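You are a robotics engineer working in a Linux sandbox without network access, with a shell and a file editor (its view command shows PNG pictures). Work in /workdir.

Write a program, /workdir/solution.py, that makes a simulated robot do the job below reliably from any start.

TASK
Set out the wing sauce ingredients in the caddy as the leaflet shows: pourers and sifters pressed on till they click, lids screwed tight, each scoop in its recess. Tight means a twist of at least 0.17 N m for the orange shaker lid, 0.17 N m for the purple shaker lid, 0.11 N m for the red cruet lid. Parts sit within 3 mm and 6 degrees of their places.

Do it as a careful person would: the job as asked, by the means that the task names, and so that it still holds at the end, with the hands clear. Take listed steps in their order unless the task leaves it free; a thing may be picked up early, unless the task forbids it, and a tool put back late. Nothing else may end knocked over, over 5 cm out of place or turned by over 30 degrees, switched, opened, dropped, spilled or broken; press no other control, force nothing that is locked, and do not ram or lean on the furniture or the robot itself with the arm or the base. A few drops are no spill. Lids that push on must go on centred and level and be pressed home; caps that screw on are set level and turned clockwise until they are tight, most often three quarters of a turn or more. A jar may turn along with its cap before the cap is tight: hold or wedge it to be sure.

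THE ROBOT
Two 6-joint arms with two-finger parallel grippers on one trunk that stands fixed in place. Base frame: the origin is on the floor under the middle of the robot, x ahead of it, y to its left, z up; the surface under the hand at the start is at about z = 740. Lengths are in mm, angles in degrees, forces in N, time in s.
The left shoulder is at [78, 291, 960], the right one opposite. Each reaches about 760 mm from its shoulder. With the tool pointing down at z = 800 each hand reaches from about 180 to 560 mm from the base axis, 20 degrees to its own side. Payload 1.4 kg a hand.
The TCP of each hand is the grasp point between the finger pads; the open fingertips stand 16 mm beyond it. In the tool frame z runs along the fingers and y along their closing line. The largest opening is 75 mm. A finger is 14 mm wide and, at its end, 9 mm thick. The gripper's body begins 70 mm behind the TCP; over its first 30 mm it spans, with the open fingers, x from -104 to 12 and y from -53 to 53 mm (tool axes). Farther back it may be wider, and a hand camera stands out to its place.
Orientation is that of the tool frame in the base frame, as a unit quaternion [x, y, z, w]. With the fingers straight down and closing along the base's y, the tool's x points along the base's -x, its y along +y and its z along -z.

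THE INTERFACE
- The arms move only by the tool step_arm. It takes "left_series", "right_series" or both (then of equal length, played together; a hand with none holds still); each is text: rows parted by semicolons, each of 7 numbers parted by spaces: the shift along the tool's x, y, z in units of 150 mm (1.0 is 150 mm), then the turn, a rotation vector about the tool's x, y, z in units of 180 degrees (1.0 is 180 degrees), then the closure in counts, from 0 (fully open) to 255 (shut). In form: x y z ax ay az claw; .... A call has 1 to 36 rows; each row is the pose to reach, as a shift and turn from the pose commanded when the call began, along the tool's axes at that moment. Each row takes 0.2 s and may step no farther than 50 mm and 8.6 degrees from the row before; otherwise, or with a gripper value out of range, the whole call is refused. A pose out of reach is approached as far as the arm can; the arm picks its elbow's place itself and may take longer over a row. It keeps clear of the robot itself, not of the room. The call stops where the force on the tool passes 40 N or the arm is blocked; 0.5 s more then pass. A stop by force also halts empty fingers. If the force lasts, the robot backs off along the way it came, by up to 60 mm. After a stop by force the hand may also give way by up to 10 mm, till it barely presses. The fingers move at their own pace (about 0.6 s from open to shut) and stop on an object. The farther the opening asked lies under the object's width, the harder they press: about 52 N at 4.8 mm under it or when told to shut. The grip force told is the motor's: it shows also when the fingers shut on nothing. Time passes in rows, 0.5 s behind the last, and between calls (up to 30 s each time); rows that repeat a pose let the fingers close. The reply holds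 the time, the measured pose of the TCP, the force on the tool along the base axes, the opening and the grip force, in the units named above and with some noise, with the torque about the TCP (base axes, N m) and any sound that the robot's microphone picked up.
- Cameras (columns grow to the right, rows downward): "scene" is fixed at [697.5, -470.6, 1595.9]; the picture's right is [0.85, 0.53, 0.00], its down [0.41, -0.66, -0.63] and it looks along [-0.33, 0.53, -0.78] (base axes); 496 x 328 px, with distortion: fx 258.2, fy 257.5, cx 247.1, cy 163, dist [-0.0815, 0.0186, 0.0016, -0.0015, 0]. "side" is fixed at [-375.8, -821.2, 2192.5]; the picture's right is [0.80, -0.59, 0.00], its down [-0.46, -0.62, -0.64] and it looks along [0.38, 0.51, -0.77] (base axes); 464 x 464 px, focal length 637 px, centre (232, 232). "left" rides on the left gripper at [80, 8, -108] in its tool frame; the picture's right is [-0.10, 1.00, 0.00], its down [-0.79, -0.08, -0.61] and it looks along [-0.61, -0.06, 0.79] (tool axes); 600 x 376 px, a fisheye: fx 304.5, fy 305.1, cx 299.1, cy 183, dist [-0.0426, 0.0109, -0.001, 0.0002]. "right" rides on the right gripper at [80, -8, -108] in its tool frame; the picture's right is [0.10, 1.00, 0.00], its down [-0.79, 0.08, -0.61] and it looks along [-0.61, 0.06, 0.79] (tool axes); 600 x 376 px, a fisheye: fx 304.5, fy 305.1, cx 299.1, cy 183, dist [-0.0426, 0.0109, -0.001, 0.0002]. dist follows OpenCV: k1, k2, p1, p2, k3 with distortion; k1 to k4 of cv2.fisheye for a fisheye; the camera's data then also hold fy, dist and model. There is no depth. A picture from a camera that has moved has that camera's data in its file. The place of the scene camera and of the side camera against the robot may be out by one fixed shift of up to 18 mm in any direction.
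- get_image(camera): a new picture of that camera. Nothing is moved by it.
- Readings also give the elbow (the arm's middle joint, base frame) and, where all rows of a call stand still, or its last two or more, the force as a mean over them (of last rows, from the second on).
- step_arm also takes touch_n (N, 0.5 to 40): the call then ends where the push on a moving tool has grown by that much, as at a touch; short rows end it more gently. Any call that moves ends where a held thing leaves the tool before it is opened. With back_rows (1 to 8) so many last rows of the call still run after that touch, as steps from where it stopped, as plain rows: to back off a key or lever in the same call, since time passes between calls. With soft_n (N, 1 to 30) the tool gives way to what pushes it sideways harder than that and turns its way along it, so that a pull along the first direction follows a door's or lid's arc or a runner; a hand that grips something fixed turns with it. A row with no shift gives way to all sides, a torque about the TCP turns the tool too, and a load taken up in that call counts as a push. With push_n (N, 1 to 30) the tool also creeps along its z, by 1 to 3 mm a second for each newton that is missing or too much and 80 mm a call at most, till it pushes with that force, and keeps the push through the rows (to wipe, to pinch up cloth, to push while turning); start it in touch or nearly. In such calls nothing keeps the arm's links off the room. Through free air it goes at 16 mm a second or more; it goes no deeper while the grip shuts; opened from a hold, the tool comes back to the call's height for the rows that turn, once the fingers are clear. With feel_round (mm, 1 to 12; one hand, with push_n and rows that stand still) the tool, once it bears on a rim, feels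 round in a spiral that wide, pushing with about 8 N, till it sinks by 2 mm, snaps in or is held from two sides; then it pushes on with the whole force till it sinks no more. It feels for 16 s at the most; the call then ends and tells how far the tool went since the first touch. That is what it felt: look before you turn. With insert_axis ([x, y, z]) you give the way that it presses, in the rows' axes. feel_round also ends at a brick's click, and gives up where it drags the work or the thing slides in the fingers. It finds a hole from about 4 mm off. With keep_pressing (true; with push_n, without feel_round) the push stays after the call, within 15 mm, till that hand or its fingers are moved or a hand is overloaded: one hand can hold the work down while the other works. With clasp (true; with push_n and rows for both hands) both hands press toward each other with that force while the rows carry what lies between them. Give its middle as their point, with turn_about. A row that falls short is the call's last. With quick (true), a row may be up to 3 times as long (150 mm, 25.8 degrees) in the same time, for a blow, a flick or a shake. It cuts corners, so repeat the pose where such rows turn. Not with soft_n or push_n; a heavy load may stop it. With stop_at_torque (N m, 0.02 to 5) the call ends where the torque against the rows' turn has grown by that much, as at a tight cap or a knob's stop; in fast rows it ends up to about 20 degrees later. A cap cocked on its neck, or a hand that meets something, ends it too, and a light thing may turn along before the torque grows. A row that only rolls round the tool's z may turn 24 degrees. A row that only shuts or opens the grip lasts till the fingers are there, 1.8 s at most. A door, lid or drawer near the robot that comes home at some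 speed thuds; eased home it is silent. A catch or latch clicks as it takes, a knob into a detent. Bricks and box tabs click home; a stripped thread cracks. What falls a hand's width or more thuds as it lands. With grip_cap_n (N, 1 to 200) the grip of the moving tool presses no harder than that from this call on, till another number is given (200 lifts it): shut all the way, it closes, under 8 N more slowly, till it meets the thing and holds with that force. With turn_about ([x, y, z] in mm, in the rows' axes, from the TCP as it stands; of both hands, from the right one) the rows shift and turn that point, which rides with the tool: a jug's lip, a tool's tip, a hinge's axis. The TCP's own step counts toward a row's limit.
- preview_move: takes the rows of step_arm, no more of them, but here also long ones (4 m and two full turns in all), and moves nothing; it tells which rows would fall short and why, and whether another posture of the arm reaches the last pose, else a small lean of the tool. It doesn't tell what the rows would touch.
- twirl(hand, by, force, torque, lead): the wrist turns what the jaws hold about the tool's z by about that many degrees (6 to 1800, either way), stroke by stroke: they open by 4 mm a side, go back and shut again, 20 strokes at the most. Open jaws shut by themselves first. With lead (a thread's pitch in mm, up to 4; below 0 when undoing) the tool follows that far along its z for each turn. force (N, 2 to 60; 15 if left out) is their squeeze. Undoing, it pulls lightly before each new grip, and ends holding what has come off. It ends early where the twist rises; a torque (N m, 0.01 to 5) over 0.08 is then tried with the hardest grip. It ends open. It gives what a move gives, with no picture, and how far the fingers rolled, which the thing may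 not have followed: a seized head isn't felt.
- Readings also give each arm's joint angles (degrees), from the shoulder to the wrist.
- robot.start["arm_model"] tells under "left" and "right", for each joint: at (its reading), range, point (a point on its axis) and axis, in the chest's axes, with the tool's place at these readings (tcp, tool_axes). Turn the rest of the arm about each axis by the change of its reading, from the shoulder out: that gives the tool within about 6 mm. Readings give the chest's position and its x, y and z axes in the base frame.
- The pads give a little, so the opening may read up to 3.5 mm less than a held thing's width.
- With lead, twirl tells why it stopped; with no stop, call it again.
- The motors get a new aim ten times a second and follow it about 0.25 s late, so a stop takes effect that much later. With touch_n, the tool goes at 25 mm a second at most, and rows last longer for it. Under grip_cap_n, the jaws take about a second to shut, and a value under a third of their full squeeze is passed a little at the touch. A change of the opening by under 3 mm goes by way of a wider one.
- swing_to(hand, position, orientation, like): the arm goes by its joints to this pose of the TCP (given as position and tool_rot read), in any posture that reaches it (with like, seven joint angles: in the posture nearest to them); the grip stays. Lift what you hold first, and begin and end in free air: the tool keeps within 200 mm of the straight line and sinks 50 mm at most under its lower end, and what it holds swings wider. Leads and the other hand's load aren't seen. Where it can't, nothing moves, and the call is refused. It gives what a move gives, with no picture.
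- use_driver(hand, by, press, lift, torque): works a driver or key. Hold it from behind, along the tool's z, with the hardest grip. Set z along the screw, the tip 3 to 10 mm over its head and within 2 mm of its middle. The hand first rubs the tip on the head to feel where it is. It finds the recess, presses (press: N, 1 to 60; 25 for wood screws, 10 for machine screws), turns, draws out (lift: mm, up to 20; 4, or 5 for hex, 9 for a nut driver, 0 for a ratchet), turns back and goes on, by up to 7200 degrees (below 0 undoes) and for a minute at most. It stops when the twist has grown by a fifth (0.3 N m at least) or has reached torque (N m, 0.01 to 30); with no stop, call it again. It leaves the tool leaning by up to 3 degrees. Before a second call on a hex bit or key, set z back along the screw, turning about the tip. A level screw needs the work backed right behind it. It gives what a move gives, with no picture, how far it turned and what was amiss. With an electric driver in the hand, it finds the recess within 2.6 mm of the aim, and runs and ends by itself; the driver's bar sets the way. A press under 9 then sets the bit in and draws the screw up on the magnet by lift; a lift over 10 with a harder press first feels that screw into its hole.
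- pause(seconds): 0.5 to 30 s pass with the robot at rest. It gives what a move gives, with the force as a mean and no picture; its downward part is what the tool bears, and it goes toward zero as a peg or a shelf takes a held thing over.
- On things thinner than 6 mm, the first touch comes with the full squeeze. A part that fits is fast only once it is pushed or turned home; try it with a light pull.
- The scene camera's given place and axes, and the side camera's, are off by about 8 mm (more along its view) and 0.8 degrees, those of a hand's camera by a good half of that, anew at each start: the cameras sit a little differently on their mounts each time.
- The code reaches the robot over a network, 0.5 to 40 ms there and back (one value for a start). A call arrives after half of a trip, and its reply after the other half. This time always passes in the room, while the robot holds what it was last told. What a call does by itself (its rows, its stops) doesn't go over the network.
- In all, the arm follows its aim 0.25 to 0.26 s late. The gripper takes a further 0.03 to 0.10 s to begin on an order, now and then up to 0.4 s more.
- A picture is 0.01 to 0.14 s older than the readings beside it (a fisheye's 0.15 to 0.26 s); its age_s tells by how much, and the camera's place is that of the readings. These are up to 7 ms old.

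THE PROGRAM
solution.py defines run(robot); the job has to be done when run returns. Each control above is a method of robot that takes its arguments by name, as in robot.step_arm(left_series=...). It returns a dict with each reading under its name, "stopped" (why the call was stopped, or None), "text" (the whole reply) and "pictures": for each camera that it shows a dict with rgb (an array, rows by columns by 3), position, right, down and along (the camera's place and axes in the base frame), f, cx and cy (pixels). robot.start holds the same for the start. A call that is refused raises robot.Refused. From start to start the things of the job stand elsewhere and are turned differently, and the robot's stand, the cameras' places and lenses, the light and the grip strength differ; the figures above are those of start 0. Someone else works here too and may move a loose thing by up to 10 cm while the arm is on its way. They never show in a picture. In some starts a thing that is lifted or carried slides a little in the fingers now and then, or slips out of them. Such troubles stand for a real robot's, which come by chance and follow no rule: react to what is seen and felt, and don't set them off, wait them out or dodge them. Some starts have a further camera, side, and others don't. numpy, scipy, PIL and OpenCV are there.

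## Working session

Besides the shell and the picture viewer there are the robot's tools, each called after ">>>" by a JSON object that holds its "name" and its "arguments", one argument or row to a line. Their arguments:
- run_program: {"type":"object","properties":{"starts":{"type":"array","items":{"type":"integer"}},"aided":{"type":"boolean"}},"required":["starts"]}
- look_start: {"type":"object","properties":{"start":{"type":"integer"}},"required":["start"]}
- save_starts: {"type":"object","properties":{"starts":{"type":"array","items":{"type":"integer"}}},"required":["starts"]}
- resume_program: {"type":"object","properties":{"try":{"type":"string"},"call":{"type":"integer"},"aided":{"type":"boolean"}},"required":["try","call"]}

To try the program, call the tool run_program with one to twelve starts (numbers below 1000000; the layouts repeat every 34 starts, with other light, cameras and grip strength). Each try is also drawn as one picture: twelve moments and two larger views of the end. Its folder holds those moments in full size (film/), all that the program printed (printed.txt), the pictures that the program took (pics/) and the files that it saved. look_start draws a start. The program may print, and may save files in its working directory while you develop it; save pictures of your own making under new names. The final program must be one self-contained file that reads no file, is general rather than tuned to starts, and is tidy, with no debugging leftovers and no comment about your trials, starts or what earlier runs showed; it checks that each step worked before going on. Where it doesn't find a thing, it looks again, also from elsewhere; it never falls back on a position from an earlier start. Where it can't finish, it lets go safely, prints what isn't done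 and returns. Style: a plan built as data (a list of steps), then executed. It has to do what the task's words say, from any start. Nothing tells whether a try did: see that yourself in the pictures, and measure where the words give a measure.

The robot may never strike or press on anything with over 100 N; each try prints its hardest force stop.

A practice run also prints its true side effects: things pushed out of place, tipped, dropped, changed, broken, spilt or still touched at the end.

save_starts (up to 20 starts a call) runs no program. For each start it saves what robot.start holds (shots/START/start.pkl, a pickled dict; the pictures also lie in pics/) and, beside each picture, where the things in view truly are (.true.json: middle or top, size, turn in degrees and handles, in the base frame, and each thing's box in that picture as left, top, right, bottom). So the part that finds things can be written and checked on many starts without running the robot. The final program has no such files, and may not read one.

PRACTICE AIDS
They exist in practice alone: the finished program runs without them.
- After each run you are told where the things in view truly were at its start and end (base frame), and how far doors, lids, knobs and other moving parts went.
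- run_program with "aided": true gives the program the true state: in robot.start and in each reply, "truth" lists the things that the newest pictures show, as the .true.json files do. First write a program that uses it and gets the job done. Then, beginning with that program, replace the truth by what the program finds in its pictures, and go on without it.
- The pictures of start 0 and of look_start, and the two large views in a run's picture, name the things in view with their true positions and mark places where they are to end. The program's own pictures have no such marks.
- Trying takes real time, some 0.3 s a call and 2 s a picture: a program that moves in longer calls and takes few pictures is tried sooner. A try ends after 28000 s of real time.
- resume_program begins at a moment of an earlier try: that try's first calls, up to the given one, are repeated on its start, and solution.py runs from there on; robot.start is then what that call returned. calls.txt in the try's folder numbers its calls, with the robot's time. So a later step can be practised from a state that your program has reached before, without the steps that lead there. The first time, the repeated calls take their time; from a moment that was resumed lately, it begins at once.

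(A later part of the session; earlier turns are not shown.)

```bash
cd /workdir && cat src/04_arm.py src/05_planning.py
```

```text
# ---------------------------------------------------------------------------- arms

CALL_ROWS = 36
STIFFNESS = np.radians([80.0, 80.0, 80.0, 10.0, 10.0, 10.0])
FRICTION = np.array([0.13, 0.28, 0.22, 0.16, 0.16, 0.16])
GRIP_POINT = np.array([0.0, 0.0, 9.0])


class Setback(Exception):
    """Something did not go as planned."""


class Arm:
    """Moves one arm. Poses are true ones: the calibration turns them into readings and back.

    The joints are soft springs, so the commands lead them by what friction, the load and any
    wanted push ask for.
    """

    def __init__(self, robot, hand, calibration):
        self.robot, self.hand, self.calibration = robot, hand, calibration
        self.closure, self.weight, self.heard, self.stop = 0, 0.0, "", None
        self.play, self.joints = np.zeros(6), None
        self.read(robot.start)
        self.command = self.joints
        self.lens = Shot(robot.start["pictures"][hand], hand)
        cover_gripper(self.lens, nominal_mount(hand))

    def read(self, reply):
        hand = self.hand
        reading = pose(Rotation.from_quat(reply[hand + "_tool_rot"]).as_matrix(), reply[hand + "_position"])
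        self.opening = reply[hand + "_width"]
        self.force = np.array(reply.get(hand + "_mean force", reply[hand + "_contact_force"]), float)
        self.moment = np.array(reply[hand + "_moment"], float)
        self.heard += str(reply.get("heard", ""))
        self.pass_through(joints_for(hand, reading))

    def pass_through(self, joints):
        """Keeps track of the side of its play on which each gear lies."""
        if self.joints is not None:
            self.play = np.clip(self.play + (joints - self.joints) / 0.25, -1, 1)
        self.joints = joints

    @property
    def tool(self):
        return self.calibration.tool(self.hand, self.joints, self.play)

    @property
    def push(self):
        """How hard the tool, or what it holds, bears down."""
        return self.force[2] + self.weight

    def joints_at(self, tools):
        """What the motors read when the tool is truly at these poses."""
        wanted = joints = joints_for(self.hand, tools)
        for _ in range(4):
            play = np.clip(self.play + (joints - self.joints) / 0.25, -1, 1)
            found = joints_for(self.hand, self.calibration.tool(self.hand, joints, play))
            joints = joints + np.nan_to_num(wanted - found)
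        if np.isnan(joints).any():
            raise Setback("a pose is out of reach")
        return joints

    def lead(self, joints, push=0.0, torque=0.0):
        """The lead that carries the load, bears down by push and twists clockwise by torque."""
        tools = forward(self.hand, joints[..., None, :] + np.vstack([np.zeros(6), 1e-3 * np.eye(6)]))[0]
        heights = apply(tools, GRIP_POINT)[..., 2] / 1000
        turns = np.radians(yaw_of(tools[..., 1:, :, :] @ inverse(tools[..., :1, :, :])))
        work = (heights[..., 1:] - heights[..., :1]) * (self.weight - np.asarray(push)[..., None])
        return (work - turns * np.asarray(torque)[..., None]) / np.radians(1e-3) / STIFFNESS

    def send(self, rows, **options):
        """Runs through rows of joint commands; tells whether all of them were run."""
        rows = np.clip(rows, JOINT_LOW, JOINT_HIGH)
        for first in range(0, len(rows), CALL_ROWS):
            part = rows[first:first + CALL_ROWS]
            steps = twist(inverse(forward(self.hand, self.command)[0]) @ forward(self.hand, part)[0])
            series = "; ".join(" ".join(f"{v:.6f}" for v in step / np.repeat([150, 180], 3)) + f" {self.closure}"
                               for step in steps)
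            self.reply = reply = self.robot.step_arm(**{self.hand + "_series": series}, **options)
            short = [key for key in reply if key.startswith(self.hand + " hand out")]
            self.stop = reply["stopped"] or (short[0] if short else None)
            self.read(reply)
            self.command = part[-1]
            if self.stop:
                self.command = self.joints + (0 if "measured" in self.stop else self.lead(self.joints))
                return False
        return True

    def pace(self, rows, speed, start):
        """Rows along a way through the joints: at most speed mm a second, eased at both ends."""
        rows = np.vstack([start, rows])
        tools = forward(self.hand, rows)[0]
        steps = twist(inverse(tools[:-1]) @ tools[1:])
        turning = min(7.0, 1.5 + speed / 25)
        lengths = np.max([norm(steps[:, :3]) / (0.2 * speed), norm(steps[:, 3:]) / turning,
                          np.abs(np.diff(rows, axis=0)).max(1) / 10], 0)
        way = np.r_[0, np.cumsum(lengths + 1e-6)]
        count = int(np.ceil(way[-1] + min(2, way[-1])))
        shares = np.minimum(np.minimum(np.arange(1, count + 1), np.arange(count, 0, -1)), 3)
        marks = way[-1] * np.cumsum(shares) / shares.sum()
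        return np.stack([np.interp(marks, way, column) for column in rows.T], -1)

    def drive(self, way, speed, push=0.0, torque=0.0, rest=0, **options):
        """Takes the joints along a way; push and torque are reached during its first rows."""
        way = self.pace(way, speed, self.joints)
        rub, rubs = np.zeros(6), []
        for step in np.diff(np.vstack([self.joints, way]), axis=0):
            rub = np.clip(rub + step / 0.08, -1, 1)
            rubs.append(rub)
        leads, before = self.lead(way, push, torque), self.command - self.joints
        blend = np.minimum(np.arange(1, len(way) + 1) / min(len(way), 3), 1)[:, None]
        rows = np.vstack([self.command, way + before + blend * (leads - before) + FRICTION * rubs])
        tools = forward(self.hand, rows)[0]
        strides = twist(inverse(tools[:-1]) @ tools[1:])
        counts = np.ceil(np.maximum(norm(strides[:, :3]) / 46, norm(strides[:, 3:]) / 8) + 1e-9).astype(int)
        rows = np.vstack([np.linspace(a, b, n + 1)[1:] for a, b, n in zip(rows, rows[1:], counts)] + [rows[-1]] * rest)
        play = self.play
        whole = self.send(rows, **options)
        if whole and len(way) > 8:
            for step in np.diff(way, axis=0):
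                play = np.clip(play + step / 0.25, -1, 1)
            self.play = play
        return whole

    def move(self, tools, speed=200.0, **options):
        """Through free air; learns from where the arm came to rest."""
        way = self.joints_at(tools)
        if not self.drive(way, speed, rest=2, **options):
            raise Setback(self.stop)
        miss = self.joints - way[-1]
        off = forward(self.hand, self.joints)[0][:3, 3] - forward(self.hand, way[-1])[0][:3, 3]
        pressed = (self.force + self.weight * UP) @ unit(off)
        if abs(self.push) > 5 or (norm(off) > 6 and pressed > 4):
            raise Setback("the hand met something")
        self.command = self.command + np.clip(miss - 0.65 * np.clip(miss, -0.4, 0.4), -1.5, 1.5)

    def slide(self, tool, speed=80.0, **options):
        self.move(between(self.tool, tool, 8), speed, **options)

    def bear(self, tool, push, speed=30.0, torque=0.0):
        """Toward a pose at which the tool is to bear on something."""
        return self.drive(self.joints_at(between(self.tool, tool, 4)), speed, push, torque, rest=3)

    def settle(self, tool, within=0.8, point=GRIP_POINT, tries=6):
        """Comes to a pose; what counts is how far a point of the tool's frame is off, sideways above all."""
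        for _ in range(tries):
            if norm((apply(self.tool, point) - apply(tool, point)) * [1, 1, 0.6]) < within:
                break
            self.slide(tool, 50)

    def stir(self, tool, radius, push):
        """Rubs round a pose in a widening spiral, so that a part finds its hole."""
        count = np.arange(1, 33)
        circles = rotate(rz(45 * count), [radius, 0, 0]) * (0.25 + 0.75 * count[:, None] / 32)
        way = self.joints_at(pose(place=np.vstack([circles, np.zeros((4, 3))])) @ tool)
        self.send(way + self.lead(way, push))

    def strength(self):
        """The hardest push that the wrist can give here before the arm counts as blocked."""
        return 11.0 / np.abs(self.lead(self.joints, self.weight + 1.0)[3:5]).max()

    def aim_fingers(self, width):
        """The fingers go to this opening with the next move."""
        self.closure = int(np.clip(round(255 * (1 - width / 75)), 0, 255))

    def grip(self, width):
        self.aim_fingers(width)
        self.send(np.tile(self.command, (4, 1)))

    def come_to_rest(self):
        for _ in range(4):
            before = self.tool
            self.read(self.robot.pause(seconds=0.5))
            if norm(twist(inverse(before) @ self.tool)) < 1.0:
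                break

    def look(self):
        self.come_to_rest()
        shot = Shot(self.robot.get_image(camera=self.hand)["pictures"][self.hand], self.hand, self.opening)
        self.pass_through(shot.joints)
        shot.play = self.play
        shot.camera = self.calibration.camera(self.hand, shot.joints, shot.play)
        cover_gripper(shot, self.calibration.mount[self.hand])
        return shot
# ---------------------------------------------------------------------------- planning

# The hand as balls (x, y, z, radius) in the tool's frame; a finger's y counts from its pad.
FINGER_BALLS = np.array([[2.5, 4.5, 11.3, 4.5], [-2.5, 4.5, 11.3, 4.5], [2.5, 4.5, 3, 4.5], [-11, 4.5, 0, 4.5],
                         [2.5, 5, -7, 5], [-9, 5, -9, 5], [-20, 5, -11, 5], [0, 6, -20, 7], [-14, 6, -21, 7],
                         [-28, 6, -23, 7], [-2, 8, -34, 9], [-20, 8, -35, 9], [-37, 8, -37, 9], [-4, 12, -53, 12],
                         [-26, 12, -53, 12], [-48, 12, -53, 12], [-66, 12, -60, 12]])
BODY_BALLS = np.array([[x, y, -79, 15] for x in (-2, -30, -60, -90) for y in (-40, -13, 13, 40)]
                      + [[-44, 0, z, 31] for z in (-115, -150, -180)] + [[x, 0, -122, 11] for x in (15, 35, 55)]
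                      + [[87, 0, -118, 24]])
ROBOT_BLOCKS = (Block(400, 910, 0, 0, 864, x=-43), disc(90, 0, 1700), disc(124, 0, 1030, x=60, y=300),
                disc(124, 0, 1030, x=60, y=-300))
PLAN_LOW, PLAN_HIGH = JOINT_LOW + [8, 8, 26, 7, 10, 8], JOINT_HIGH - [8, 8, 17, 7, 10, 8]


def hand_balls(opening):
    finger = FINGER_BALLS + [0, opening / 2, 0, 0]
    return np.vstack([finger, finger * [1, -1, 1, 1], BODY_BALLS])


def block_balls(blocks, frame):
    """Balls that fill out a thing's blocks."""
    balls = []
    for block in blocks:
        radius = min(block.width, block.depth, block.high - block.low) / 2
        spans = (block.width, block.depth, block.high - block.low)
        ticks = [np.linspace(-1, 1, 1 + int(np.ceil((span - 2 * radius) / 16))) * (span / 2 - radius) for span in spans]
        places = np.stack(np.meshgrid(*ticks), -1).reshape(-1, 3) + [block.x, block.y, (block.low + block.high) / 2]
        balls.append(np.c_[apply(frame, places), np.full(len(places), radius)])
    return np.vstack(balls)


def reach_margin(hand, tools):
    """Degrees between the joints and their limits; negative where a pose is out of reach."""
    q = joints_for(hand, tools)
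    return np.nan_to_num(np.minimum(q - PLAN_LOW, PLAN_HIGH - q).min(-1), nan=-99.0)


def clearance(hand, tools, balls, obstacles, far=40.0):
    """For each pose, the least distance from the arm to the obstacles, (frame, block) each."""
    shape, tools = tools.shape[:-2], tools.reshape(-1, 4, 4)
    q = np.nan_to_num(joints_for(hand, tools))
    elbow, wrist, cuff = np.moveaxis(forward(hand, q)[1][:, 1:], 1, 0)
    motor = cuff + 62 * (rz(-SIDE[hand] * q[:, 0]) @ ry(q[:, 1:4].sum(1) - 180))[:, :, 0]
    limbs = np.stack([motor, wrist, 0.7 * wrist + 0.3 * elbow, 0.4 * wrist + 0.6 * elbow], 1)
    places = np.concatenate([apply(tools, balls[:, :3]), limbs], 1)
    radii, least = np.r_[balls[:, 3], 40, 40, 36, 36], np.full(len(tools), far)
    lowest = (places[..., 2] - radii).min(1)
    for frame, block in obstacles:
        back = inverse(frame)
        near = block.distance(apply(back, tools[:, :3, 3])) < 330
        if frame[2, 2] > 0.99:
            near &= lowest < frame[2, 3] + block.high + far
        if near.any():
            least[near] = np.minimum(least[near], (block.distance(apply(back, places[near])) - radii).min(1))
    return least.reshape(shape)


def heading_of(tools):
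    return np.degrees(np.arctan2(-tools[..., 0, 1], tools[..., 1, 1]))


def stance_of(hand, tools):
    """Tool poses as place, heading (from the arm's own bearing) and tilt."""
    heading, place = heading_of(tools), tools[..., :3, 3]
    tilt = np.degrees(np.arctan2((tools[..., :3, 2] * rz(heading)[..., 0]).sum(-1), -tools[..., 2, 2]))
    return np.concatenate([place, np.stack([wrap(heading - bearing(hand, place)), tilt], -1)], -1)


def tools_of(hand, stances):
    return tool_pose(stances[..., :3], stances[..., 3] + bearing(hand, stances[..., :3]), stances[..., 4])


def route(hand, start, goal, balls, obstacles, keep_tilt, margin=15.0):
    """Tool poses on a free way between two poses, by a roadmap over the table; None without one."""
    if reach_margin(hand, goal) < -4:
        return None
    ends, rng = np.array([stance_of(hand, start), stance_of(hand, goal)]), np.random.default_rng(0)
    lifted = [end + [0, 0, rise, 0, 0] for end in ends for rise in (25, 50, 85, 120, 160)]
    part = rng.uniform(0, 1, (260, 1))
    spread = np.array([90, 90, 60, 35, 0 if keep_tilt else 18]) * rng.uniform(0.2, 1.3, (260, 1))
    loose = ends[0] + part * (ends[1] - ends[0]) + [0, 0, 50, 0, 0] + spread * rng.standard_normal((260, 5))
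    nodes = np.vstack([ends, lifted, loose])
    scale = np.array([1, 1, 0.6, 1.5, 2.0])
    at_ends = clearance(hand, tools_of(hand, ends), balls, obstacles)
    reach_at_ends = np.clip(reach_margin(hand, tools_of(hand, ends)).min() - 1, -20, 0)

    def free(stances):
        from_ends = norm((stances[:, None] - ends) * [1, 1, 0.3, 1.5, 2.0])
        needed = np.minimum(margin, (at_ends - 1 + 0.2 * from_ends).min(1))
        tools = tools_of(hand, stances)
        return (reach_margin(hand, tools) > reach_at_ends) & (clearance(hand, tools, balls, obstacles) > needed)

    def leg(first, second):
        return np.linspace(nodes[first], nodes[second], 2 + int(norm((nodes[first] - nodes[second]) * scale) / 8))

    nodes = nodes[free(nodes) | (np.arange(len(nodes)) < 2)][:90]
    costs, checked = norm((nodes[:, None] - nodes) * scale) + 25, set()
    for _ in range(300):
        lengths, before = dijkstra(costs, indices=1, return_predecessors=True)
        if not np.isfinite(lengths[0]):
            break
        way = [0]
        while way[-1] != 1:
            way.append(before[way[-1]])
        legs = list(zip(way, way[1:]))
        blocked = next((pair for pair in legs if pair not in checked and not free(leg(*pair)).all()), None)
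        if blocked is None:
            return tools_of(hand, np.vstack([leg(*pair)[1:] for pair in legs]))
        checked.update(legs[:legs.index(blocked)])
        costs[blocked] = costs[blocked[::-1]] = np.inf
    return None
```

```bash
cd /workdir && cat src/06_room.py src/07_crew.py
```

```text
# ---------------------------------------------------------------------------- the room

TABLE_LOW, TABLE_HIGH = np.array([150.0, -540.0]), np.array([810.0, 780.0])
TALLEST = 135.0


def table_points(pitch):
    xs, ys = (np.arange(low, high, pitch) for low, high in zip(TABLE_LOW + pitch / 2, TABLE_HIGH))
    return np.stack(np.meshgrid(xs, ys, TABLE_Z), -1).reshape(-1, 3)


class Room:
    """Where things are. What stands in the caddy is kept in the caddy's frame and moves with it."""

    def __init__(self, calibration):
        self.calibration = calibration
        self.loose, self.seated, self.missing = {}, {}, {}
        self.trays, self.leaflet, self.vacated = [], None, []

    @property
    def caddy(self):
        return self.calibration.caddy

    def frames(self, skip=()):
        known = {**self.loose, **{name: self.caddy @ frame for name, frame in self.seated.items()}}
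        return {name: frame for name, frame in known.items() if name not in skip}

    def forget(self, name):
        for known in (self.loose, self.seated, self.missing):
            known.pop(name, None)

    def lose(self, name, place):
        self.forget(name)
        self.missing[name] = place

    def stack(self, frame):
        """The seated things on one upright with this frame."""
        return [name for name, seat in self.seated.items() if norm((self.caddy @ seat - frame)[:2, 3]) < 15]

    def imagine(self, seats):
        """The room as it will be with these things (name: frame in the caddy) seated too."""
        later = copy(self)
        later.loose = {name: frame for name, frame in self.loose.items() if name not in seats}
        later.seated = {**seats, **self.seated}
        return later

    def floors(self):
        return ([(pose(), Block(3000, 3000, 0, 0, TABLE_Z)), (self.caddy, CADDY_BLOCKS[0])]
                + [(tray, TRAY_FLOOR) for tray in self.trays])

    def level(self, places):
        """The height of the surface under each place."""
        under = np.concatenate([places[..., :2], np.full(places.shape[:-1] + (1,), TABLE_Z)], -1)
        return np.max([np.where(block.distance(apply(inverse(frame), under)) < 0.01, frame[2, 3] + block.high, 0)
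                       for frame, block in self.floors()], 0)

    def stand(self, kind, frame):
        """A measured pose, set on the surface under it. Only a scoop may lie aslant."""
        pitch = np.degrees(np.arcsin(frame[2, 1])) if kind.family == "scoop" else 0.0
        return pose(rz(yaw_of(frame)) @ rx(pitch), [*frame[:2, 3], self.level(frame[:3, 3])])

    def put(self, name, frame):
        self.forget(name)
        self.loose[name] = self.stand(KINDS[name], frame)

    def card(self):
        """The leaflet; while it is not found, all the room that it may take."""
        foot, width = (shift(560, 0, TABLE_Z), 3000) if self.leaflet is None else (self.leaflet, CARD_WIDTH + 8)
        return foot @ pose(ry(CARD_LEAN)), Block(200, width, 0, -100, CARD_HEIGHT + 5, x=98)

    def things(self, skip=()):
        return [(frame, block) for name, frame in self.frames(skip).items() for block in KINDS[name].solids]

    def walls(self, skip=()):
        """All that stands up from the floors."""
        return ([(pose(), block) for block in ROBOT_BLOCKS] + [(tray, TRAY_RIM) for tray in self.trays]
                + [self.card(), (self.caddy, CADDY_BLOCKS[1])] + self.things(skip))

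    def obstacles(self, skip=()):
        return self.floors() + self.walls(skip)

    def overhead(self):
        """Obstacles for an arm that can't be sure where things stand."""
        return self.walls() + [(pose(), Block(3000, 3000, 0, 0, TABLE_Z + TALLEST))]

    def cover(self, shot, skip=(), more=()):
        """Tells which points (camera's frame) lie behind something."""
        blocks = self.things(skip) + list(more) + [(pose(), ROBOT_BLOCKS[0])]

        def hidden(points):
            points, covered = apply(shot.camera, points), np.zeros(len(points), bool)
            for frame, block in blocks:
                back = inverse(frame)
                covered |= block.crosses(apply(back, shot.camera[:3, 3]), apply(back, points), 1.0)
            return covered
        return hidden


# ---------------------------------------------------------------------------- finding things

FOUND, SURE = 0.42, 0.64


def bamboo_colour(shots, caddy):
    """The deck's colour in one camera's pictures, where it has no glare."""
    deck = apply(caddy, [[x, y, DECK_Z] for x in range(-70, 150, 15) for y in (-70, -55, -40)])
    colours = np.vstack([sample(shot.rgb, shot.pixels(deck))[shot.quality(deck) > 0] for shot in shots])
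    order = np.argsort(colours[:, 2] / colours[:, 0])
    return colours[order[len(order) // 10:len(order) // 2]].mean(0)


def likeness(kind, colours, bamboo):
    """How like the thing's colour these are, from 0 to 1; glare may pale it."""
    best = 0
    for glare in (0.0, 0.15, 0.4):
        miss = np.log(np.maximum((colours + 8) / (bamboo + 8), 0.01) / (np.exp(kind.colour) + glare * np.array([1, 1.3, 2])))
        light = miss.mean(-1, keepdims=True)
        best = np.maximum(best, (1 - 0.6 * glare) / (1 + ((miss - light) ** 2).sum(-1) / 0.12 + light[..., 0] ** 2 / 0.7))
    return best


def window(shot, pitch, least):
    """A raster over the part of the table that a picture shows well."""
    points = table_points(30)
    shown = points[shot.quality(points) > least, :2]
    return Grid(shown.min(0) - 30, shown.max(0) + 30, pitch) if len(shown) else None


def distinct(hints, apart, count):
    """The best supported places among (score, frame) hints from several pictures."""
    chosen, places = [], np.array([frame[:2, 3] for _, frame in hints]).reshape(-1, 2)
    scores = np.array([score for score, _ in hints])
    backing = [score + 0.3 * np.sort(scores[norm(places - place) < apart])[-4:].sum() for score, place in zip(scores, places)]
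    for index in np.argsort(backing)[::-1]:
        if all(norm(places[index] - frame[:2, 3]) > apart for frame in chosen) and len(chosen) < count:
            chosen.append(hints[index][1])
    return chosen


def examine(model, points, frame, sigma, shots, judge=lambda shot, frame: 1.0):
    """How well the pictures that show a place best bear out a model there, and the pose they give it."""
    views = sorted(((shot.quality(apply(frame, points)).mean(), k) for k, shot in enumerate(shots)), reverse=True)
    results = []
    for quality, index in views[:4]:
        shot = shots[index]
        if len(results) == 2 and max(results[0][0], results[1][0]) < 0.3:
            break
        if quality > max(0.15, 0.4 * views[0][0]):
            fit = locate(shot, model, inverse(shot.camera) @ frame, sigma)
            found = shot.camera @ fit.frame
            results.append((fit.support * min(1, 2 * fit.seen) * judge(shot, found), quality, found))
    if not results:
        return 0.0, frame
    merits, qualities, frames = (np.array(column) for column in zip(*results))
    weights = qualities * (merits + 0.01) ** 3
    return (0.6 * merits.max() + 0.4 * merits @ qualities / (qualities.sum() + 0.1),
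            frame @ from_twist(weights @ twist(inverse(frame) @ frames) / weights.sum()))


def find_furniture(room, shots):
    """Finds the two trays and the leaflet."""
    for model, height, yaws, count in ((tray_edges, 12, np.arange(0, 180, 4), 2), (leaflet_edges, 0, np.arange(-20, 21, 2), 1)):
        edges, grid = model(None), Grid(TABLE_LOW - 60, TABLE_HIGH + 60, 4.0)
        off_caddy = CADDY_BLOCKS[0].distance(apply(inverse(room.caddy), np.dstack([grid.xy, np.full(grid.shape, TABLE_Z)]))) > 20
        off_caddy &= (count == 2) | (grid.xy[..., 0] > room.caddy[0, 3] + 100)
        hints = [hint for shot in shots
                 for hint in sweep(shot, edges[edges.places[:, 2] == height], grid, TABLE_Z, yaws, 1.2, 3, off_caddy)]
        sigma = np.array([7, 7 if count == 2 else 25, 3, 0.4, 0.4, 2])
        results = [examine(model, edges.places[edges.places[:, 2] < 100], frame, sigma, shots)
                   for frame in distinct(hints, 30, 8)]
        found = []
        for merit, frame in sorted(results, key=lambda result: -result[0]):
            if merit > 0.55 and len(found) < count and all(norm(frame[:2, 3] - other[:2, 3]) > 200 for other in found):
                found.append(pose(rz(yaw_of(frame)), [*frame[:2, 3], TABLE_Z]))
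        if count == 2:
            room.trays = found
        elif found:
            room.leaflet = found[0]


def hints_of(kind, shot, room, allowed):
    """Places in one picture with the thing's colour and its rims."""
    grid, body = window(shot, 1.6, 0.3), kind.drawn[0][0]
    if grid is None:
        return []
    colours = cv2.GaussianBlur(grid.view(shot, TABLE_Z + 3 + body.high)[0], (0, 0), body.width / 14)[::2, ::2]
    cells = np.dstack([grid.xy[::2, ::2], np.full(colours.shape[:2], TABLE_Z)])
    quality = shot.quality(cells.reshape(-1, 3) + [0, 0, kind.top / 2]).reshape(cells.shape[:2])
    favour = cv2.resize(likeness(kind, colours, shot.bamboo) * allowed(cells) * np.minimum(quality / 0.4, 1), grid.shape[::-1])
    yaws = np.arange(0, 90, 15) if kind.period == 90 else [0]
    return sweep(shot, kind.rims(len(yaws) == 1), grid, TABLE_Z + 3, yaws, 0.6, 3, favour)


def weigh_up(kind, frame, shots, room):
    """The merit of a hint, and the pose that the pictures give the thing there."""
    frame = pose(frame[:3, :3], [*frame[:2, 3], room.level(frame[:3, 3])])
    body = kind.drawn[0][0]
    points = np.vstack([block.outline(6)[0] for block, _, _, _ in kind.drawn])
    frames = [frame]
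    if kind.period:
        grid = Grid(frame[:2, 3] - 110 * kind.period / 360 - 20, frame[:2, 3] + 110 * kind.period / 360 + 20, 1.6)
        near = np.exp(-norm(grid.xy - frame[:2, 3]) ** 2 / 200)
        best = sorted(shots, key=lambda shot: -shot.quality(apply(frame, points[:6])).mean())[:3]
        turns = [hint for shot in best
                 for hint in sweep(shot, kind.rims(False), grid, frame[2, 3], np.arange(0, kind.period, 5), 1.0, 1, near)]
        frames = [frame] if kind.period == 90 or not turns else []
        for _, turned in sorted(turns, key=lambda hint: -hint[0]):
            if len(frames) < 2 and all(abs(wrap(yaw_of(turned) - yaw_of(other), kind.period)) > 10 for other in frames):
                frames.append(turned)

    def judge(shot, found):
        patch = apply(found, disc(0.65 * body.width, 0, body.high).outline(16)[0])
        return np.sqrt(likeness(kind, np.median(sample(shot.rgb, shot.pixels(patch)), 0), shot.bamboo))
    lean = 3.0 if kind.family == "scoop" else 0.4
    sigma = np.array([5, 5, 3, lean, 0.4, 4 if kind.period else 0.01])
    return max((examine(kind.edges, points, frame, sigma, shots, judge) for frame in frames), key=lambda found: found[0])


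def find_things(room, names, shots, in_caddy=False):
    """Enters those of these things into the room that the pictures show."""
    card, block = room.card()

    def allowed(places):
        off_caddy = CADDY_BLOCKS[0].distance(apply(inverse(room.caddy), places)) > 4
        return (off_caddy | in_caddy) & ((block.distance(apply(inverse(card), places)) > 4) | (room.leaflet is None))

    leads, places = [], []
    for row, name in enumerate(names):
        kind = KINDS[name]
        for hint in distinct([hint for shot in shots for hint in hints_of(kind, shot, room, allowed)], 14, 6):
            merit, frame = weigh_up(kind, hint, shots, room)
            heart = room.stand(kind, frame)[:3, 3] + 5 * UP
            if merit > FOUND and all(block.distance(apply(inverse(at), heart)) > 4 for at, block in room.things(names)):
                column = next((k for k, place in enumerate(places) if norm(place - heart) < 22), len(places))
                places[column:column + 1] = [heart]
                leads.append((merit, row, column, frame))
                if merit > SURE - 0.08 * (kind.family == "bottle") and kind.family != "scoop":
                    break
    merits, frames = np.zeros((len(names), len(places))), {}
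    for merit, row, column, frame in sorted(leads, key=lambda lead: lead[0]):
        merits[row, column], frames[row, column] = merit - FOUND / 2, frame
    for row, column in zip(*linear_sum_assignment(merits, maximize=True)):
        if (row, column) in frames:
            room.put(names[row], frames[row, column])
# ---------------------------------------------------------------------------- moving and looking

CADDY_CORNERS = np.array([[x, y, DECK_Z] for x in (-150, 0, 150) for y in (-100, 100)], float)
VIEW_NOISE = np.diag(np.square([0.5, 0.5, 0.5, 0.1, 0.1, 0.1]))


class Crew:
    """The two arms, of which one works while the other waits aside, and what they know of the room."""

    def __init__(self, robot):
        self.calibration = Calibration()
        self.room = Room(self.calibration)
        self.arms = {hand: Arm(robot, hand, self.calibration) for hand in SIDE}
        self.rng = np.random.default_rng(0)
        self.parked, self.surveyed, self.bamboo = set(), False, {}
        self.arm, self.held, self.doubt = self.arms["right"], None, 0.0

    def go(self, arm, tool, obstacles=None, load=None):
        """Takes a hand to a pose by a free way; load holds the balls of what it carries."""
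        obstacles = obstacles or (self.room.obstacles() if self.surveyed else self.room.overhead())
        balls = hand_balls(max(arm.opening, 75 * (1 - arm.closure / 255)))
        way = route(arm.hand, arm.tool, tool, balls if load is None else np.vstack([balls, load]), obstacles,
                    load is not None)
        if way is None:
            raise Setback("there is no free way")
        self.parked.discard(arm.hand)
        arm.move(way)

    def park(self, hand):
        if hand not in self.parked:
            heading = 63 * SIDE[hand]
            self.go(self.arms[hand], tool_pose(shoulder(hand) + rz(heading) @ [250, 0, 40], heading, 0))
            self.parked.add(hand)

    def use(self, hand):
        for other in SIDE:
            if other != hand:
                self.park(other)
        self.arm = self.arms[hand]
        return self.arm

    def viewpoints(self, arm):
        """Poses high over the table, drawn by chance, and where each puts the camera."""
        stances = self.rng.uniform([170, -130, 890, -85, -25], [620, 680, 1120, 85, 45], (2500, 5))
        tools = tools_of(arm.hand, stances * [1, SIDE[arm.hand], 1, 1, 1])
        tools = tools[reach_margin(arm.hand, tools) > 0]
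        tools = tools[clearance(arm.hand, tools, hand_balls(75), self.room.overhead()) > 30]
        return tools, tools @ self.calibration.mount[arm.hand]

    def look_from(self, arm, tool):
        arm.closure = 0
        self.go(arm, tool, self.room.overhead() if arm.tool[2, 3] > TABLE_Z + TALLEST + 30 else None)
        return arm.look()

    def see_caddy(self, shot, hidden=None):
        """Corrects the calibration by the caddy in a picture; gives the fit if it shows."""
        view, covariance = self.calibration.expect(shot)
        fit = locate(shot, caddy_edges, view, covariance + VIEW_NOISE, hidden)
        if fit.support < 0.56 or fit.seen < 0.08 or fit.surprise > 5:
            return None
        self.calibration.update(shot, fit)
        shot.camera = self.calibration.camera(shot.hand, shot.joints, shot.play)
        return fit

    def calibrate(self, arm, sightings):
        """Looks at the caddy from postures that differ widely, and adds what it sees to the sightings."""
        tools, cameras = self.viewpoints(arm)
        joints, shots, count = joints_for(arm.hand, tools), [], 0
        middle = table_points(60)[norm(table_points(60)[:, :2] - [420, 110]) < 260]
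        while count < 6:
            if len(shots) == 14:
                raise Setback("the caddy is not in sight")
            shown = arm.lens.quality(apply(self.room.caddy, CADDY_CORNERS) if sightings else middle, cameras)
            shown = np.minimum(shown, 0.7).mean(1)
            novelty = np.min([norm((joints - shot.joints) * [2, 1, 1, 1, 1, 0.7]) for shot in shots] or [shown], 0)
            shot = self.look_from(arm, tools[np.argmax(novelty * (shown > 0.85 * shown.max()))])
            shots.append(shot)
            fit = (count >= 2 and self.see_caddy(shot)) or find_caddy(shot)
            if fit is not None:
                count += 1
                sightings.append((shot, fit))
                self.calibration.start_over(sightings)
        self.calibration.mount[arm.hand] = find_mount(shots)
        cover_gripper(arm.lens, self.calibration.mount[arm.hand])
        self.bring_up_to_date(shots)
        self.bamboo[arm.hand] = bamboo_colour(shots, self.room.caddy)
        return shots

    def bring_up_to_date(self, shots):
        for shot in shots:
            shot.camera = self.calibration.camera(shot.hand, shot.joints, shot.play)
            shot.bamboo = self.bamboo.get(shot.hand)
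            cover_gripper(shot, self.calibration.mount[shot.hand])

    def scan(self, arm, points, shots, most):
        """Takes more pictures, till each of the points shows well in two."""
        tools, cameras = self.viewpoints(arm)
        shown, chosen = np.minimum(arm.lens.quality(points, cameras), 0.7), []
        best = np.sort([np.zeros(len(points))] * 2 + [np.minimum(shot.quality(points), 0.7) for shot in shots], 0)[-2:]
        for _ in range(most):
            gains = (np.maximum(np.sqrt(shown) - np.sqrt(best[1]), 0) + 0.4 * np.maximum(shown - best[0], 0)).mean(1)
            if chosen and gains.max() < 0.015:
                break
            chosen.append(gains.argmax())
            best = np.sort(np.vstack([best, shown[chosen[-1]]]), 0)[-2:]
        return [self.look_from(arm, tools[k]) for k in sorted(chosen, key=lambda k: SIDE[arm.hand] * tools[k, 1, 3])]

    def open_table(self, hand, beyond=0):
        """Points on a hand's half of the table round the caddy, but not on it."""
        points = table_points(30)
        ahead, aside = (points - self.room.caddy[:3, 3])[:, :2].T * [[1], [SIDE[hand]]]
        off_caddy = CADDY_BLOCKS[0].distance(apply(inverse(self.room.caddy), points)) > 0
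        return points[off_caddy & (np.abs(ahead - 45) < 265 + beyond) & (aside > -30) & (aside < 530 + beyond)]

    def survey(self):
        """Calibrates both arms and finds all that stands on the table."""
        sightings, shots = [], []
        for hand in ("right", "left"):
            arm = self.use(hand)
            shots += self.calibrate(arm, sightings)
            self.bring_up_to_date(shots)
            shots += self.scan(arm, self.open_table(hand), shots, 6)
        self.bring_up_to_date(shots)
        find_furniture(self.room, shots)
        find_things(self.room, list(KINDS), shots)
        for hand in ("left", "right") * 2:
            missing = [name for name in KINDS if name not in self.room.loose]
            if missing or len(self.room.trays) < 2 or self.room.leaflet is None:
                more = self.scan(self.use(hand), self.open_table(hand, 100), [], 5)
                shots = shots[-20:] + more
                self.bring_up_to_date(shots)
                if len(self.room.trays) < 2 or self.room.leaflet is None:
                    find_furniture(self.room, shots)
                find_things(self.room, missing, more)
        self.surveyed = True

    def search(self, name):
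        """Looks for a thing anew: round where it was last seen, then all over the table."""
        last, points = self.room.missing.get(name), table_points(25)
        hands = sorted(SIDE, key=lambda hand: 0 if last is None else norm(shoulder(hand) - last))
        tours = [] if last is None else [(hands[0], points[norm((points - last)[:, :2]) < far], 3) for far in (130, 250)]
        for hand, area, most in tours + [(hand, self.open_table(hand, 100), 6) for hand in hands]:
            shots = self.scan(self.use(hand), area, [], most)
            self.bring_up_to_date(shots)
            find_things(self.room, [name], shots, in_caddy=True)
            if name in self.room.loose:
                return
        raise Setback("it is nowhere in sight")

    def cover(self, shot, name=""):
        """What hides the thing of this name in a picture; without a name, what hides the caddy."""
        more = [(self.room.caddy, block) for block in CADDY_BLOCKS if name]
        if self.held is not None and self.held.kind.name != name:
            more += [(self.arm.tool @ self.held.frame, block) for block in self.held.kind.solids]
        return self.room.cover(shot, [name], more)

    def look(self, need_caddy=False):
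        """A picture by the hand at work, with the calibration corrected by the caddy in it."""
        shot = self.arm.look()
        if self.see_caddy(shot, self.cover(shot)) is None and need_caddy:
            self.calibration.loosen(6, 2)
            if self.see_caddy(shot, self.cover(shot)) is None:
                raise Setback("the caddy does not show where it should be")
        return shot

    def see(self, shot, track, base, doubt=None):
        return track.see(shot, base, self.cover(shot, track.kind.name), doubt)


class Track:
    """A thing's pose in some frame of reference, refined picture by picture.

    A doubt holds four deviations: sideways, upward, in lean and in yaw.
    """

    def __init__(self, name, frame, doubt):
        self.kind, self.frame = KINDS[name], frame
        self.covariance = self.spread(doubt)

    def spread(self, doubt):
        sideways, upward, lean, yaw = doubt
        return np.diag(np.square([sideways, sideways, upward, lean, lean, yaw if self.kind.period else 0.01]))

    def see(self, shot, base, hidden, doubt=None):
        """Tells whether the picture shows the thing. With a doubt, it may have moved by that much."""
        view = inverse(shot.camera) @ base @ self.frame
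        prior, slack = self.covariance + self.spread((0.3, 0.3, 0.1, 0.2)), self.spread((0.6, 0.6, 0.1, 0.5))
        fit = locate(shot, self.kind.edges, view, prior + slack, hidden)
        if doubt is not None:
            wide = self.spread(doubt)
            other = locate(shot, self.kind.edges, view, prior + wide, hidden)
            other = locate(shot, self.kind.edges, other.frame, 0.1 * wide + slack, hidden)
            if other.support > fit.support + 0.08:
                fit, prior = other, prior + wide
        self.shown, self.support = fit.seen, fit.support
        if fit.support < 0.48 or fit.seen < 0.2:
            return False
        ray = np.r_[inverse(fit.frame)[:3, 3], 0, 0, 0]
        noise = np.linalg.inv(fit.information / 2 + np.eye(6) / 400) + 0.008 ** 2 * np.outer(ray, ray)
        gain = prior @ np.linalg.inv(prior + noise)
        self.frame = self.frame @ from_twist(gain @ twist(inverse(view) @ fit.frame))
        self.covariance = prior - gain @ prior
        self.covariance = (self.covariance + self.covariance.T) / 2
        return True
```

```bash
cd /workdir && cat src/08_holds.py src/10_plan.py
```

```text
# ---------------------------------------------------------------------------- choosing holds

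TILTS = np.array([-20, -10, 0, 10, 20, 26, 32, 37, 41, 45, 48, 52, 57, 62, 67])
SIGHT_BALLS = np.array([[80 * part, 0, 9 - 117 * part, 10 - 6 * part] for part in (0.25, 0.4, 0.55, 0.7)])
DETOUR = 2.5


def grip_pose(point, heading, tilt):
    """The tool with its pads round the upright through a point, and its fingertips level with that point."""
    tool, lean = tool_pose(np.zeros(3), heading, tilt), np.radians(tilt)
    tool[..., :3, 3] = point + 7 * (np.cos(lean) + np.abs(np.sin(lean)))[..., None] * UP - apply(tool, GRIP_POINT)
    return tool


def least_gap(balls, obstacles):
    return min((block.distance(apply(inverse(frame), balls[:, :3])) - balls[:, 3]).min() for frame, block in obstacles)


@lru_cache(maxsize=None)
class Holds:
    """Every way to hold a thing, as tool poses in its frame. Holds that its symmetry makes alike share a group."""

    def __init__(self, kind):
        rows = np.array([(*point, width, tilt, heading) for point, width, headings in kind.grips
                         for tilt in TILTS for heading in headings or range(0, 360, 10)], float)
        tools = grip_pose(rows[:, :3], rows[:, 5], rows[:, 4])
        fits = [least_gap(hand_balls(width + 1.2), [(inverse(tool), block) for block in kind.solids]) > -0.3
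                for tool, width in zip(tools, rows[:, 3])]
        rows, self.tools = rows[fits], tools[fits]
        self.points, self.widths = rows[:, :3], rows[:, 3]
        self.openings = self.widths + (16 if kind.family == "bottle" else 11)
        self.rises = kind.top - self.points[:, 2] + 25
        self.costs = 1.2 * (self.widths > self.widths.min())
        self.groups = np.unique(np.c_[rows[:, :5], rows[:, 5] % (kind.period or 1)], axis=0, return_inverse=True)[1].ravel()

    def leg(self, taking, leaving):
        """The cost of each hold (last axis) for taking the thing up at one place and leaving it at another."""
        best = np.full((self.groups.max() + 1,) + leaving.shape[:-1], np.inf)
        np.minimum.at(best, self.groups, leaving.T)
        return taking + best[self.groups].T


def strain(room, hand, tools, openings, skip, pressing=False):
    """How awkward each tool pose is; infinite where the arm can't take it."""
    reach = np.minimum(reach_margin(hand, tools), reach_margin(hand, raised(tools, 50)))
    costs, openings = np.full(len(tools), np.inf), np.broadcast_to(openings, len(tools))
    for opening in np.unique(openings[reach > -3.5]):
        chosen = (reach > -3.5) & (openings == opening)
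        able, balls = tools[chosen], hand_balls(opening)
        tips = np.median(apply(able, balls[:2, :3])[..., 2].min(1)) - balls[0, 3]
        steps = [(frame, block) for frame, block in room.floors() if frame[2, 3] + block.high > tips + 5]
        gap = np.minimum(clearance(hand, able, balls, room.walls(skip) + steps, 25.0),
                         clearance(hand, able, BODY_BALLS, room.floors(), 25.0) + 2)
        sight = clearance(hand, able, SIGHT_BALLS, room.things(skip) + [(room.caddy, CADDY_BLOCKS[1])], 0.0)
        heading, tilt = stance_of(hand, able)[:, 3:].T
        costs[chosen] = (np.where(gap > 1, 50 / (np.abs(gap) + 2) ** 2, np.inf) + 1.5 * np.clip(-sight / 8, 0, 1)
                         + (np.maximum(6 - reach[chosen], 0) / 8) ** 2 + 0.3 * (heading / 90) ** 2
                         + (1.5 if pressing else 0.6) * ((tilt - 8) / 45) ** 2)
    return costs


def hold_costs(room, name, frame, pressing=False, hands=SIDE):
    """For each hand, the cost of each hold on a thing that stands at this frame."""
    holds, skip = Holds(KINDS[name]), [name] + room.stack(frame)
    return np.array([strain(room, hand, frame @ holds.tools, holds.openings, skip, pressing) + holds.costs
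                     for hand in hands])


def free_spots(room, name, rng):
    """Frames at which a thing can wait: on the deck, on the trays, or where another one stood."""
    kind, walls = KINDS[name], room.walls([name])
    recesses = [(room.caddy, block) for block in RECESSES]
    feet = np.vstack([replace(block, high=-1).outline(8)[0] for block in kind.solids if block.low == 0])
    areas = [apply(room.caddy, rng.uniform([-140, -70, 0], [140, -10, 0], (250, 3)))]
    areas += [apply(tray, rng.uniform([-130, -90, 0], [130, 90, 0], (60, 3))) for tray in room.trays]
    if kind.family != "scoop" and room.vacated:
        areas.append(np.array(room.vacated))
    spots = []
    for places, most in zip(areas, (20, 10, 10, 6)):
        found = []
        for place in places:
            frame = pose(rz(rng.uniform(0, kind.period)), [*place[:2], room.level(place)])
            under = apply(frame, feet)
            if (len(found) < most and (room.level(under) == frame[2, 3]).all()
                    and least_gap(np.c_[under, np.zeros(len(under))], recesses) > 4
                    and least_gap(block_balls(kind.solids, frame), walls) > 10):
                found.append(frame)
        spots += found
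    return spots


def choose_way(room, name, leaving, rng, later=None):
    """The cheapest (cost, hand, spot) to get a thing to where its holds cost this much.

    spot is where it has to be set down on the way, or None. With later, it waits there till the room is like that.
    """
    holds, taking = Holds(KINDS[name]), hold_costs(room, name, room.frames()[name])
    direct = holds.leg(taking, leaving).min(1) + (np.inf if later else 0)
    best = direct.min(), list(SIDE)[direct.argmin()], None
    if best[0] > DETOUR + 2:
        for spot in free_spots(room, name, rng):
            there = hold_costs(room, name, spot)
            first = holds.leg(taking, there).min(1)
            if first.min() + DETOUR < best[0]:
                cost = first.min() + DETOUR + holds.leg(hold_costs(later, name, spot) if later else there, leaving).min()
                if cost < best[0]:
                    best = cost, list(SIDE)[first.argmin()], spot
    return best


def choose_strokes(room, name, rng, doubt):
    """The cheapest (cost, hand, tilt, first heading, last heading) for turning a seated lid clockwise."""
    kind, frame = KINDS[name], room.frames()[name]
    point, best = apply(frame, kind.grips[0][0]), (np.inf,)
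    for hand in SIDE:
        headings = bearing(hand, point) + np.arange(-100, 101, 5)
        tools = grip_pose(point, *np.meshgrid(headings, TILTS))
        costs = strain(room, hand, tools.reshape(-1, 4, 4), kind.grips[0][1] + 11, room.stack(frame), True)
        for span in (20, 30, 40, 60, 80, 100, 120):
            worst = sliding_window_view(costs.reshape(len(TILTS), -1), span // 5 + 1, 1).max(-1) + 80 / span
            worst += rng.uniform(0, doubt, worst.shape)
            row, column = np.unravel_index(worst.argmin(), worst.shape)
            best = min(best, (worst.min(), hand, TILTS[row], headings[column] + span, headings[column]))
    if not np.isfinite(best[0]):
        raise Setback("no hand can turn it")
    return best
# ---------------------------------------------------------------------------- the plan


@dataclass(frozen=True)
class Step:
    """Seats a thing at a place in its host's frame (the caddy's, without a host).

    Stages keep the leaflet's order; within one, the order is free. entry is the way from the rim
    down to the seat, twist the least that a lid has to be tightened with, in N m.
    """
    stage: int
    action: object
    name: str
    place: tuple
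    entry: float
    host: str = ""
    twist: float = 0.0

    def seat(self, seated):
        return (seated[self.host] if self.host else pose()) @ shift(*self.place)


PLAN = [
    Step(1, set_in, "soy cruet", (COLUMNS[0], WELL_Y, 10), 23.8),
    Step(1, set_in, "vinegar cruet", (COLUMNS[1], WELL_Y, 10), 23.8),
    Step(1, set_in, "ginger shaker", (COLUMNS[2], WELL_Y, 10), 23.8),
    Step(1, set_in, "garlic shaker", (COLUMNS[3], WELL_Y, 10), 23.8),
    Step(1, set_in, "maple cruet", (COLUMNS[4], WELL_Y, 10), 23.8),
    Step(2, press_on, "blue pourer", (0, 0, 111.5), 10.5, "soy cruet"),
    Step(2, press_on, "beige pourer", (0, 0, 115.5), 10.5, "vinegar cruet"),
    Step(3, press_on, "yellow sifter", (0, 0, 82.7), 5.3, "ginger shaker"),
    Step(3, press_on, "white sifter", (0, 0, 88.7), 5.3, "garlic shaker"),
    Step(4, screw_on, "red cruet lid", (0, 0, 118.5), 9.5, "maple cruet", 0.11),
    Step(4, screw_on, "purple shaker lid", (0, 0, -4.1), 12.4, "white sifter", 0.17),
    Step(4, screw_on, "orange shaker lid", (0, 0, -4.1), 12.4, "yellow sifter", 0.17),
    Step(5, set_in, "half tablespoon scoop", (COLUMNS[1], BOWL_Y, 12), 6),
    Step(5, set_in, "half teaspoon scoop", (COLUMNS[2], BOWL_Y, 12), 6),
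    Step(5, set_in, "teaspoon scoop", (COLUMNS[3], BOWL_Y, 12), 6),
    Step(5, set_in, "tablespoon scoop", (COLUMNS[4], BOWL_Y, 12), 6),
]


def seats_of(steps):
    """Where these steps' things end, in the caddy's frame."""
    seats = {}
    for step in PLAN:
        seats[step.name] = step.seat(seats)
    return {step.name: seats[step.name] for step in steps}


def effort(room, step):
    """What it takes to grip a step's thing where it is, and to hold it at its seat."""
    frames = (room.frames().get(step.name), room.caddy @ seats_of(PLAN)[step.name])
    return np.array([12.0 if frame is None else min(hold_costs(room, step.name, frame).min(), 12) for frame in frames])


def most_urgent(room, steps):
    """The step that would suffer most, or gain least, by waiting for the others."""
    def regret(step):
        later = room.imagine(seats_of([other for other in steps if other is not step]))
        return (effort(later, step) - effort(room, step)).sum()
    return max(steps, key=regret) if len(steps) > 1 else steps[0]


def bring_forward(crew, step):
    """Moves a thing to where it can wait, if the things of earlier stages would shut it in."""
    room = crew.room
    later = room.imagine(seats_of([other for other in PLAN if other.stage < step.stage]))
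    if crew.held is not None:
        set_down(crew, crew.held.origin)
    if step.name in room.loose and effort(later, step)[0] > effort(room, step)[0] + DETOUR:
        move_on(crew, step.name, hold_costs(later, step.name, room.caddy @ seats_of(PLAN)[step.name]), later)


def persist(crew, action, step, tries):
    """Tries an action till it works, each time with less trust in its first choice; tells whether it did."""
    for attempt in range(tries):
        crew.doubt = 0.4 * attempt
        try:
            action(crew, step)
            return True
        except Setback as setback:
            print(f"{step.name}: {setback}")
            recover(crew)
    put_away(crew)
    return False


def put_away(crew):
    """Sets down whatever is held, where it came from or on any free spot."""
    if crew.held is not None:
        for spot in [crew.held.origin] + free_spots(crew.room, crew.held.kind.name, crew.rng):
            try:
                return crew.held is None or set_down(crew, spot)
            except Setback:
                recover(crew)


def work(crew, left):
    """Carries out the steps in left, and takes those that are done off that list."""
    for stage in sorted({step.stage for step in left}):
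        done = {step.name for step in PLAN if step not in left}
        steps = [step for step in left if step.stage == stage and (not step.host or step.host in done)]
        while steps:
            step = most_urgent(crew.room, steps)
            steps.remove(step)
            if persist(crew, step.action, step, 6):
                left.remove(step)


def run(robot):
    crew, left = Crew(robot), list(PLAN)
    try:
        crew.survey()
        for step in PLAN:
            if step.stage > 1:
                persist(crew, bring_forward, step, 3)
        work(crew, left)
        work(crew, left)
        for hand in SIDE:
            crew.park(hand)
    except (Setback, robot.Refused) as trouble:
        print(f"Stopping: {trouble}")
        put_away(crew)
    print("Not done: " + ", ".join(step.name for step in left) if left else "The caddy is set out.")
```

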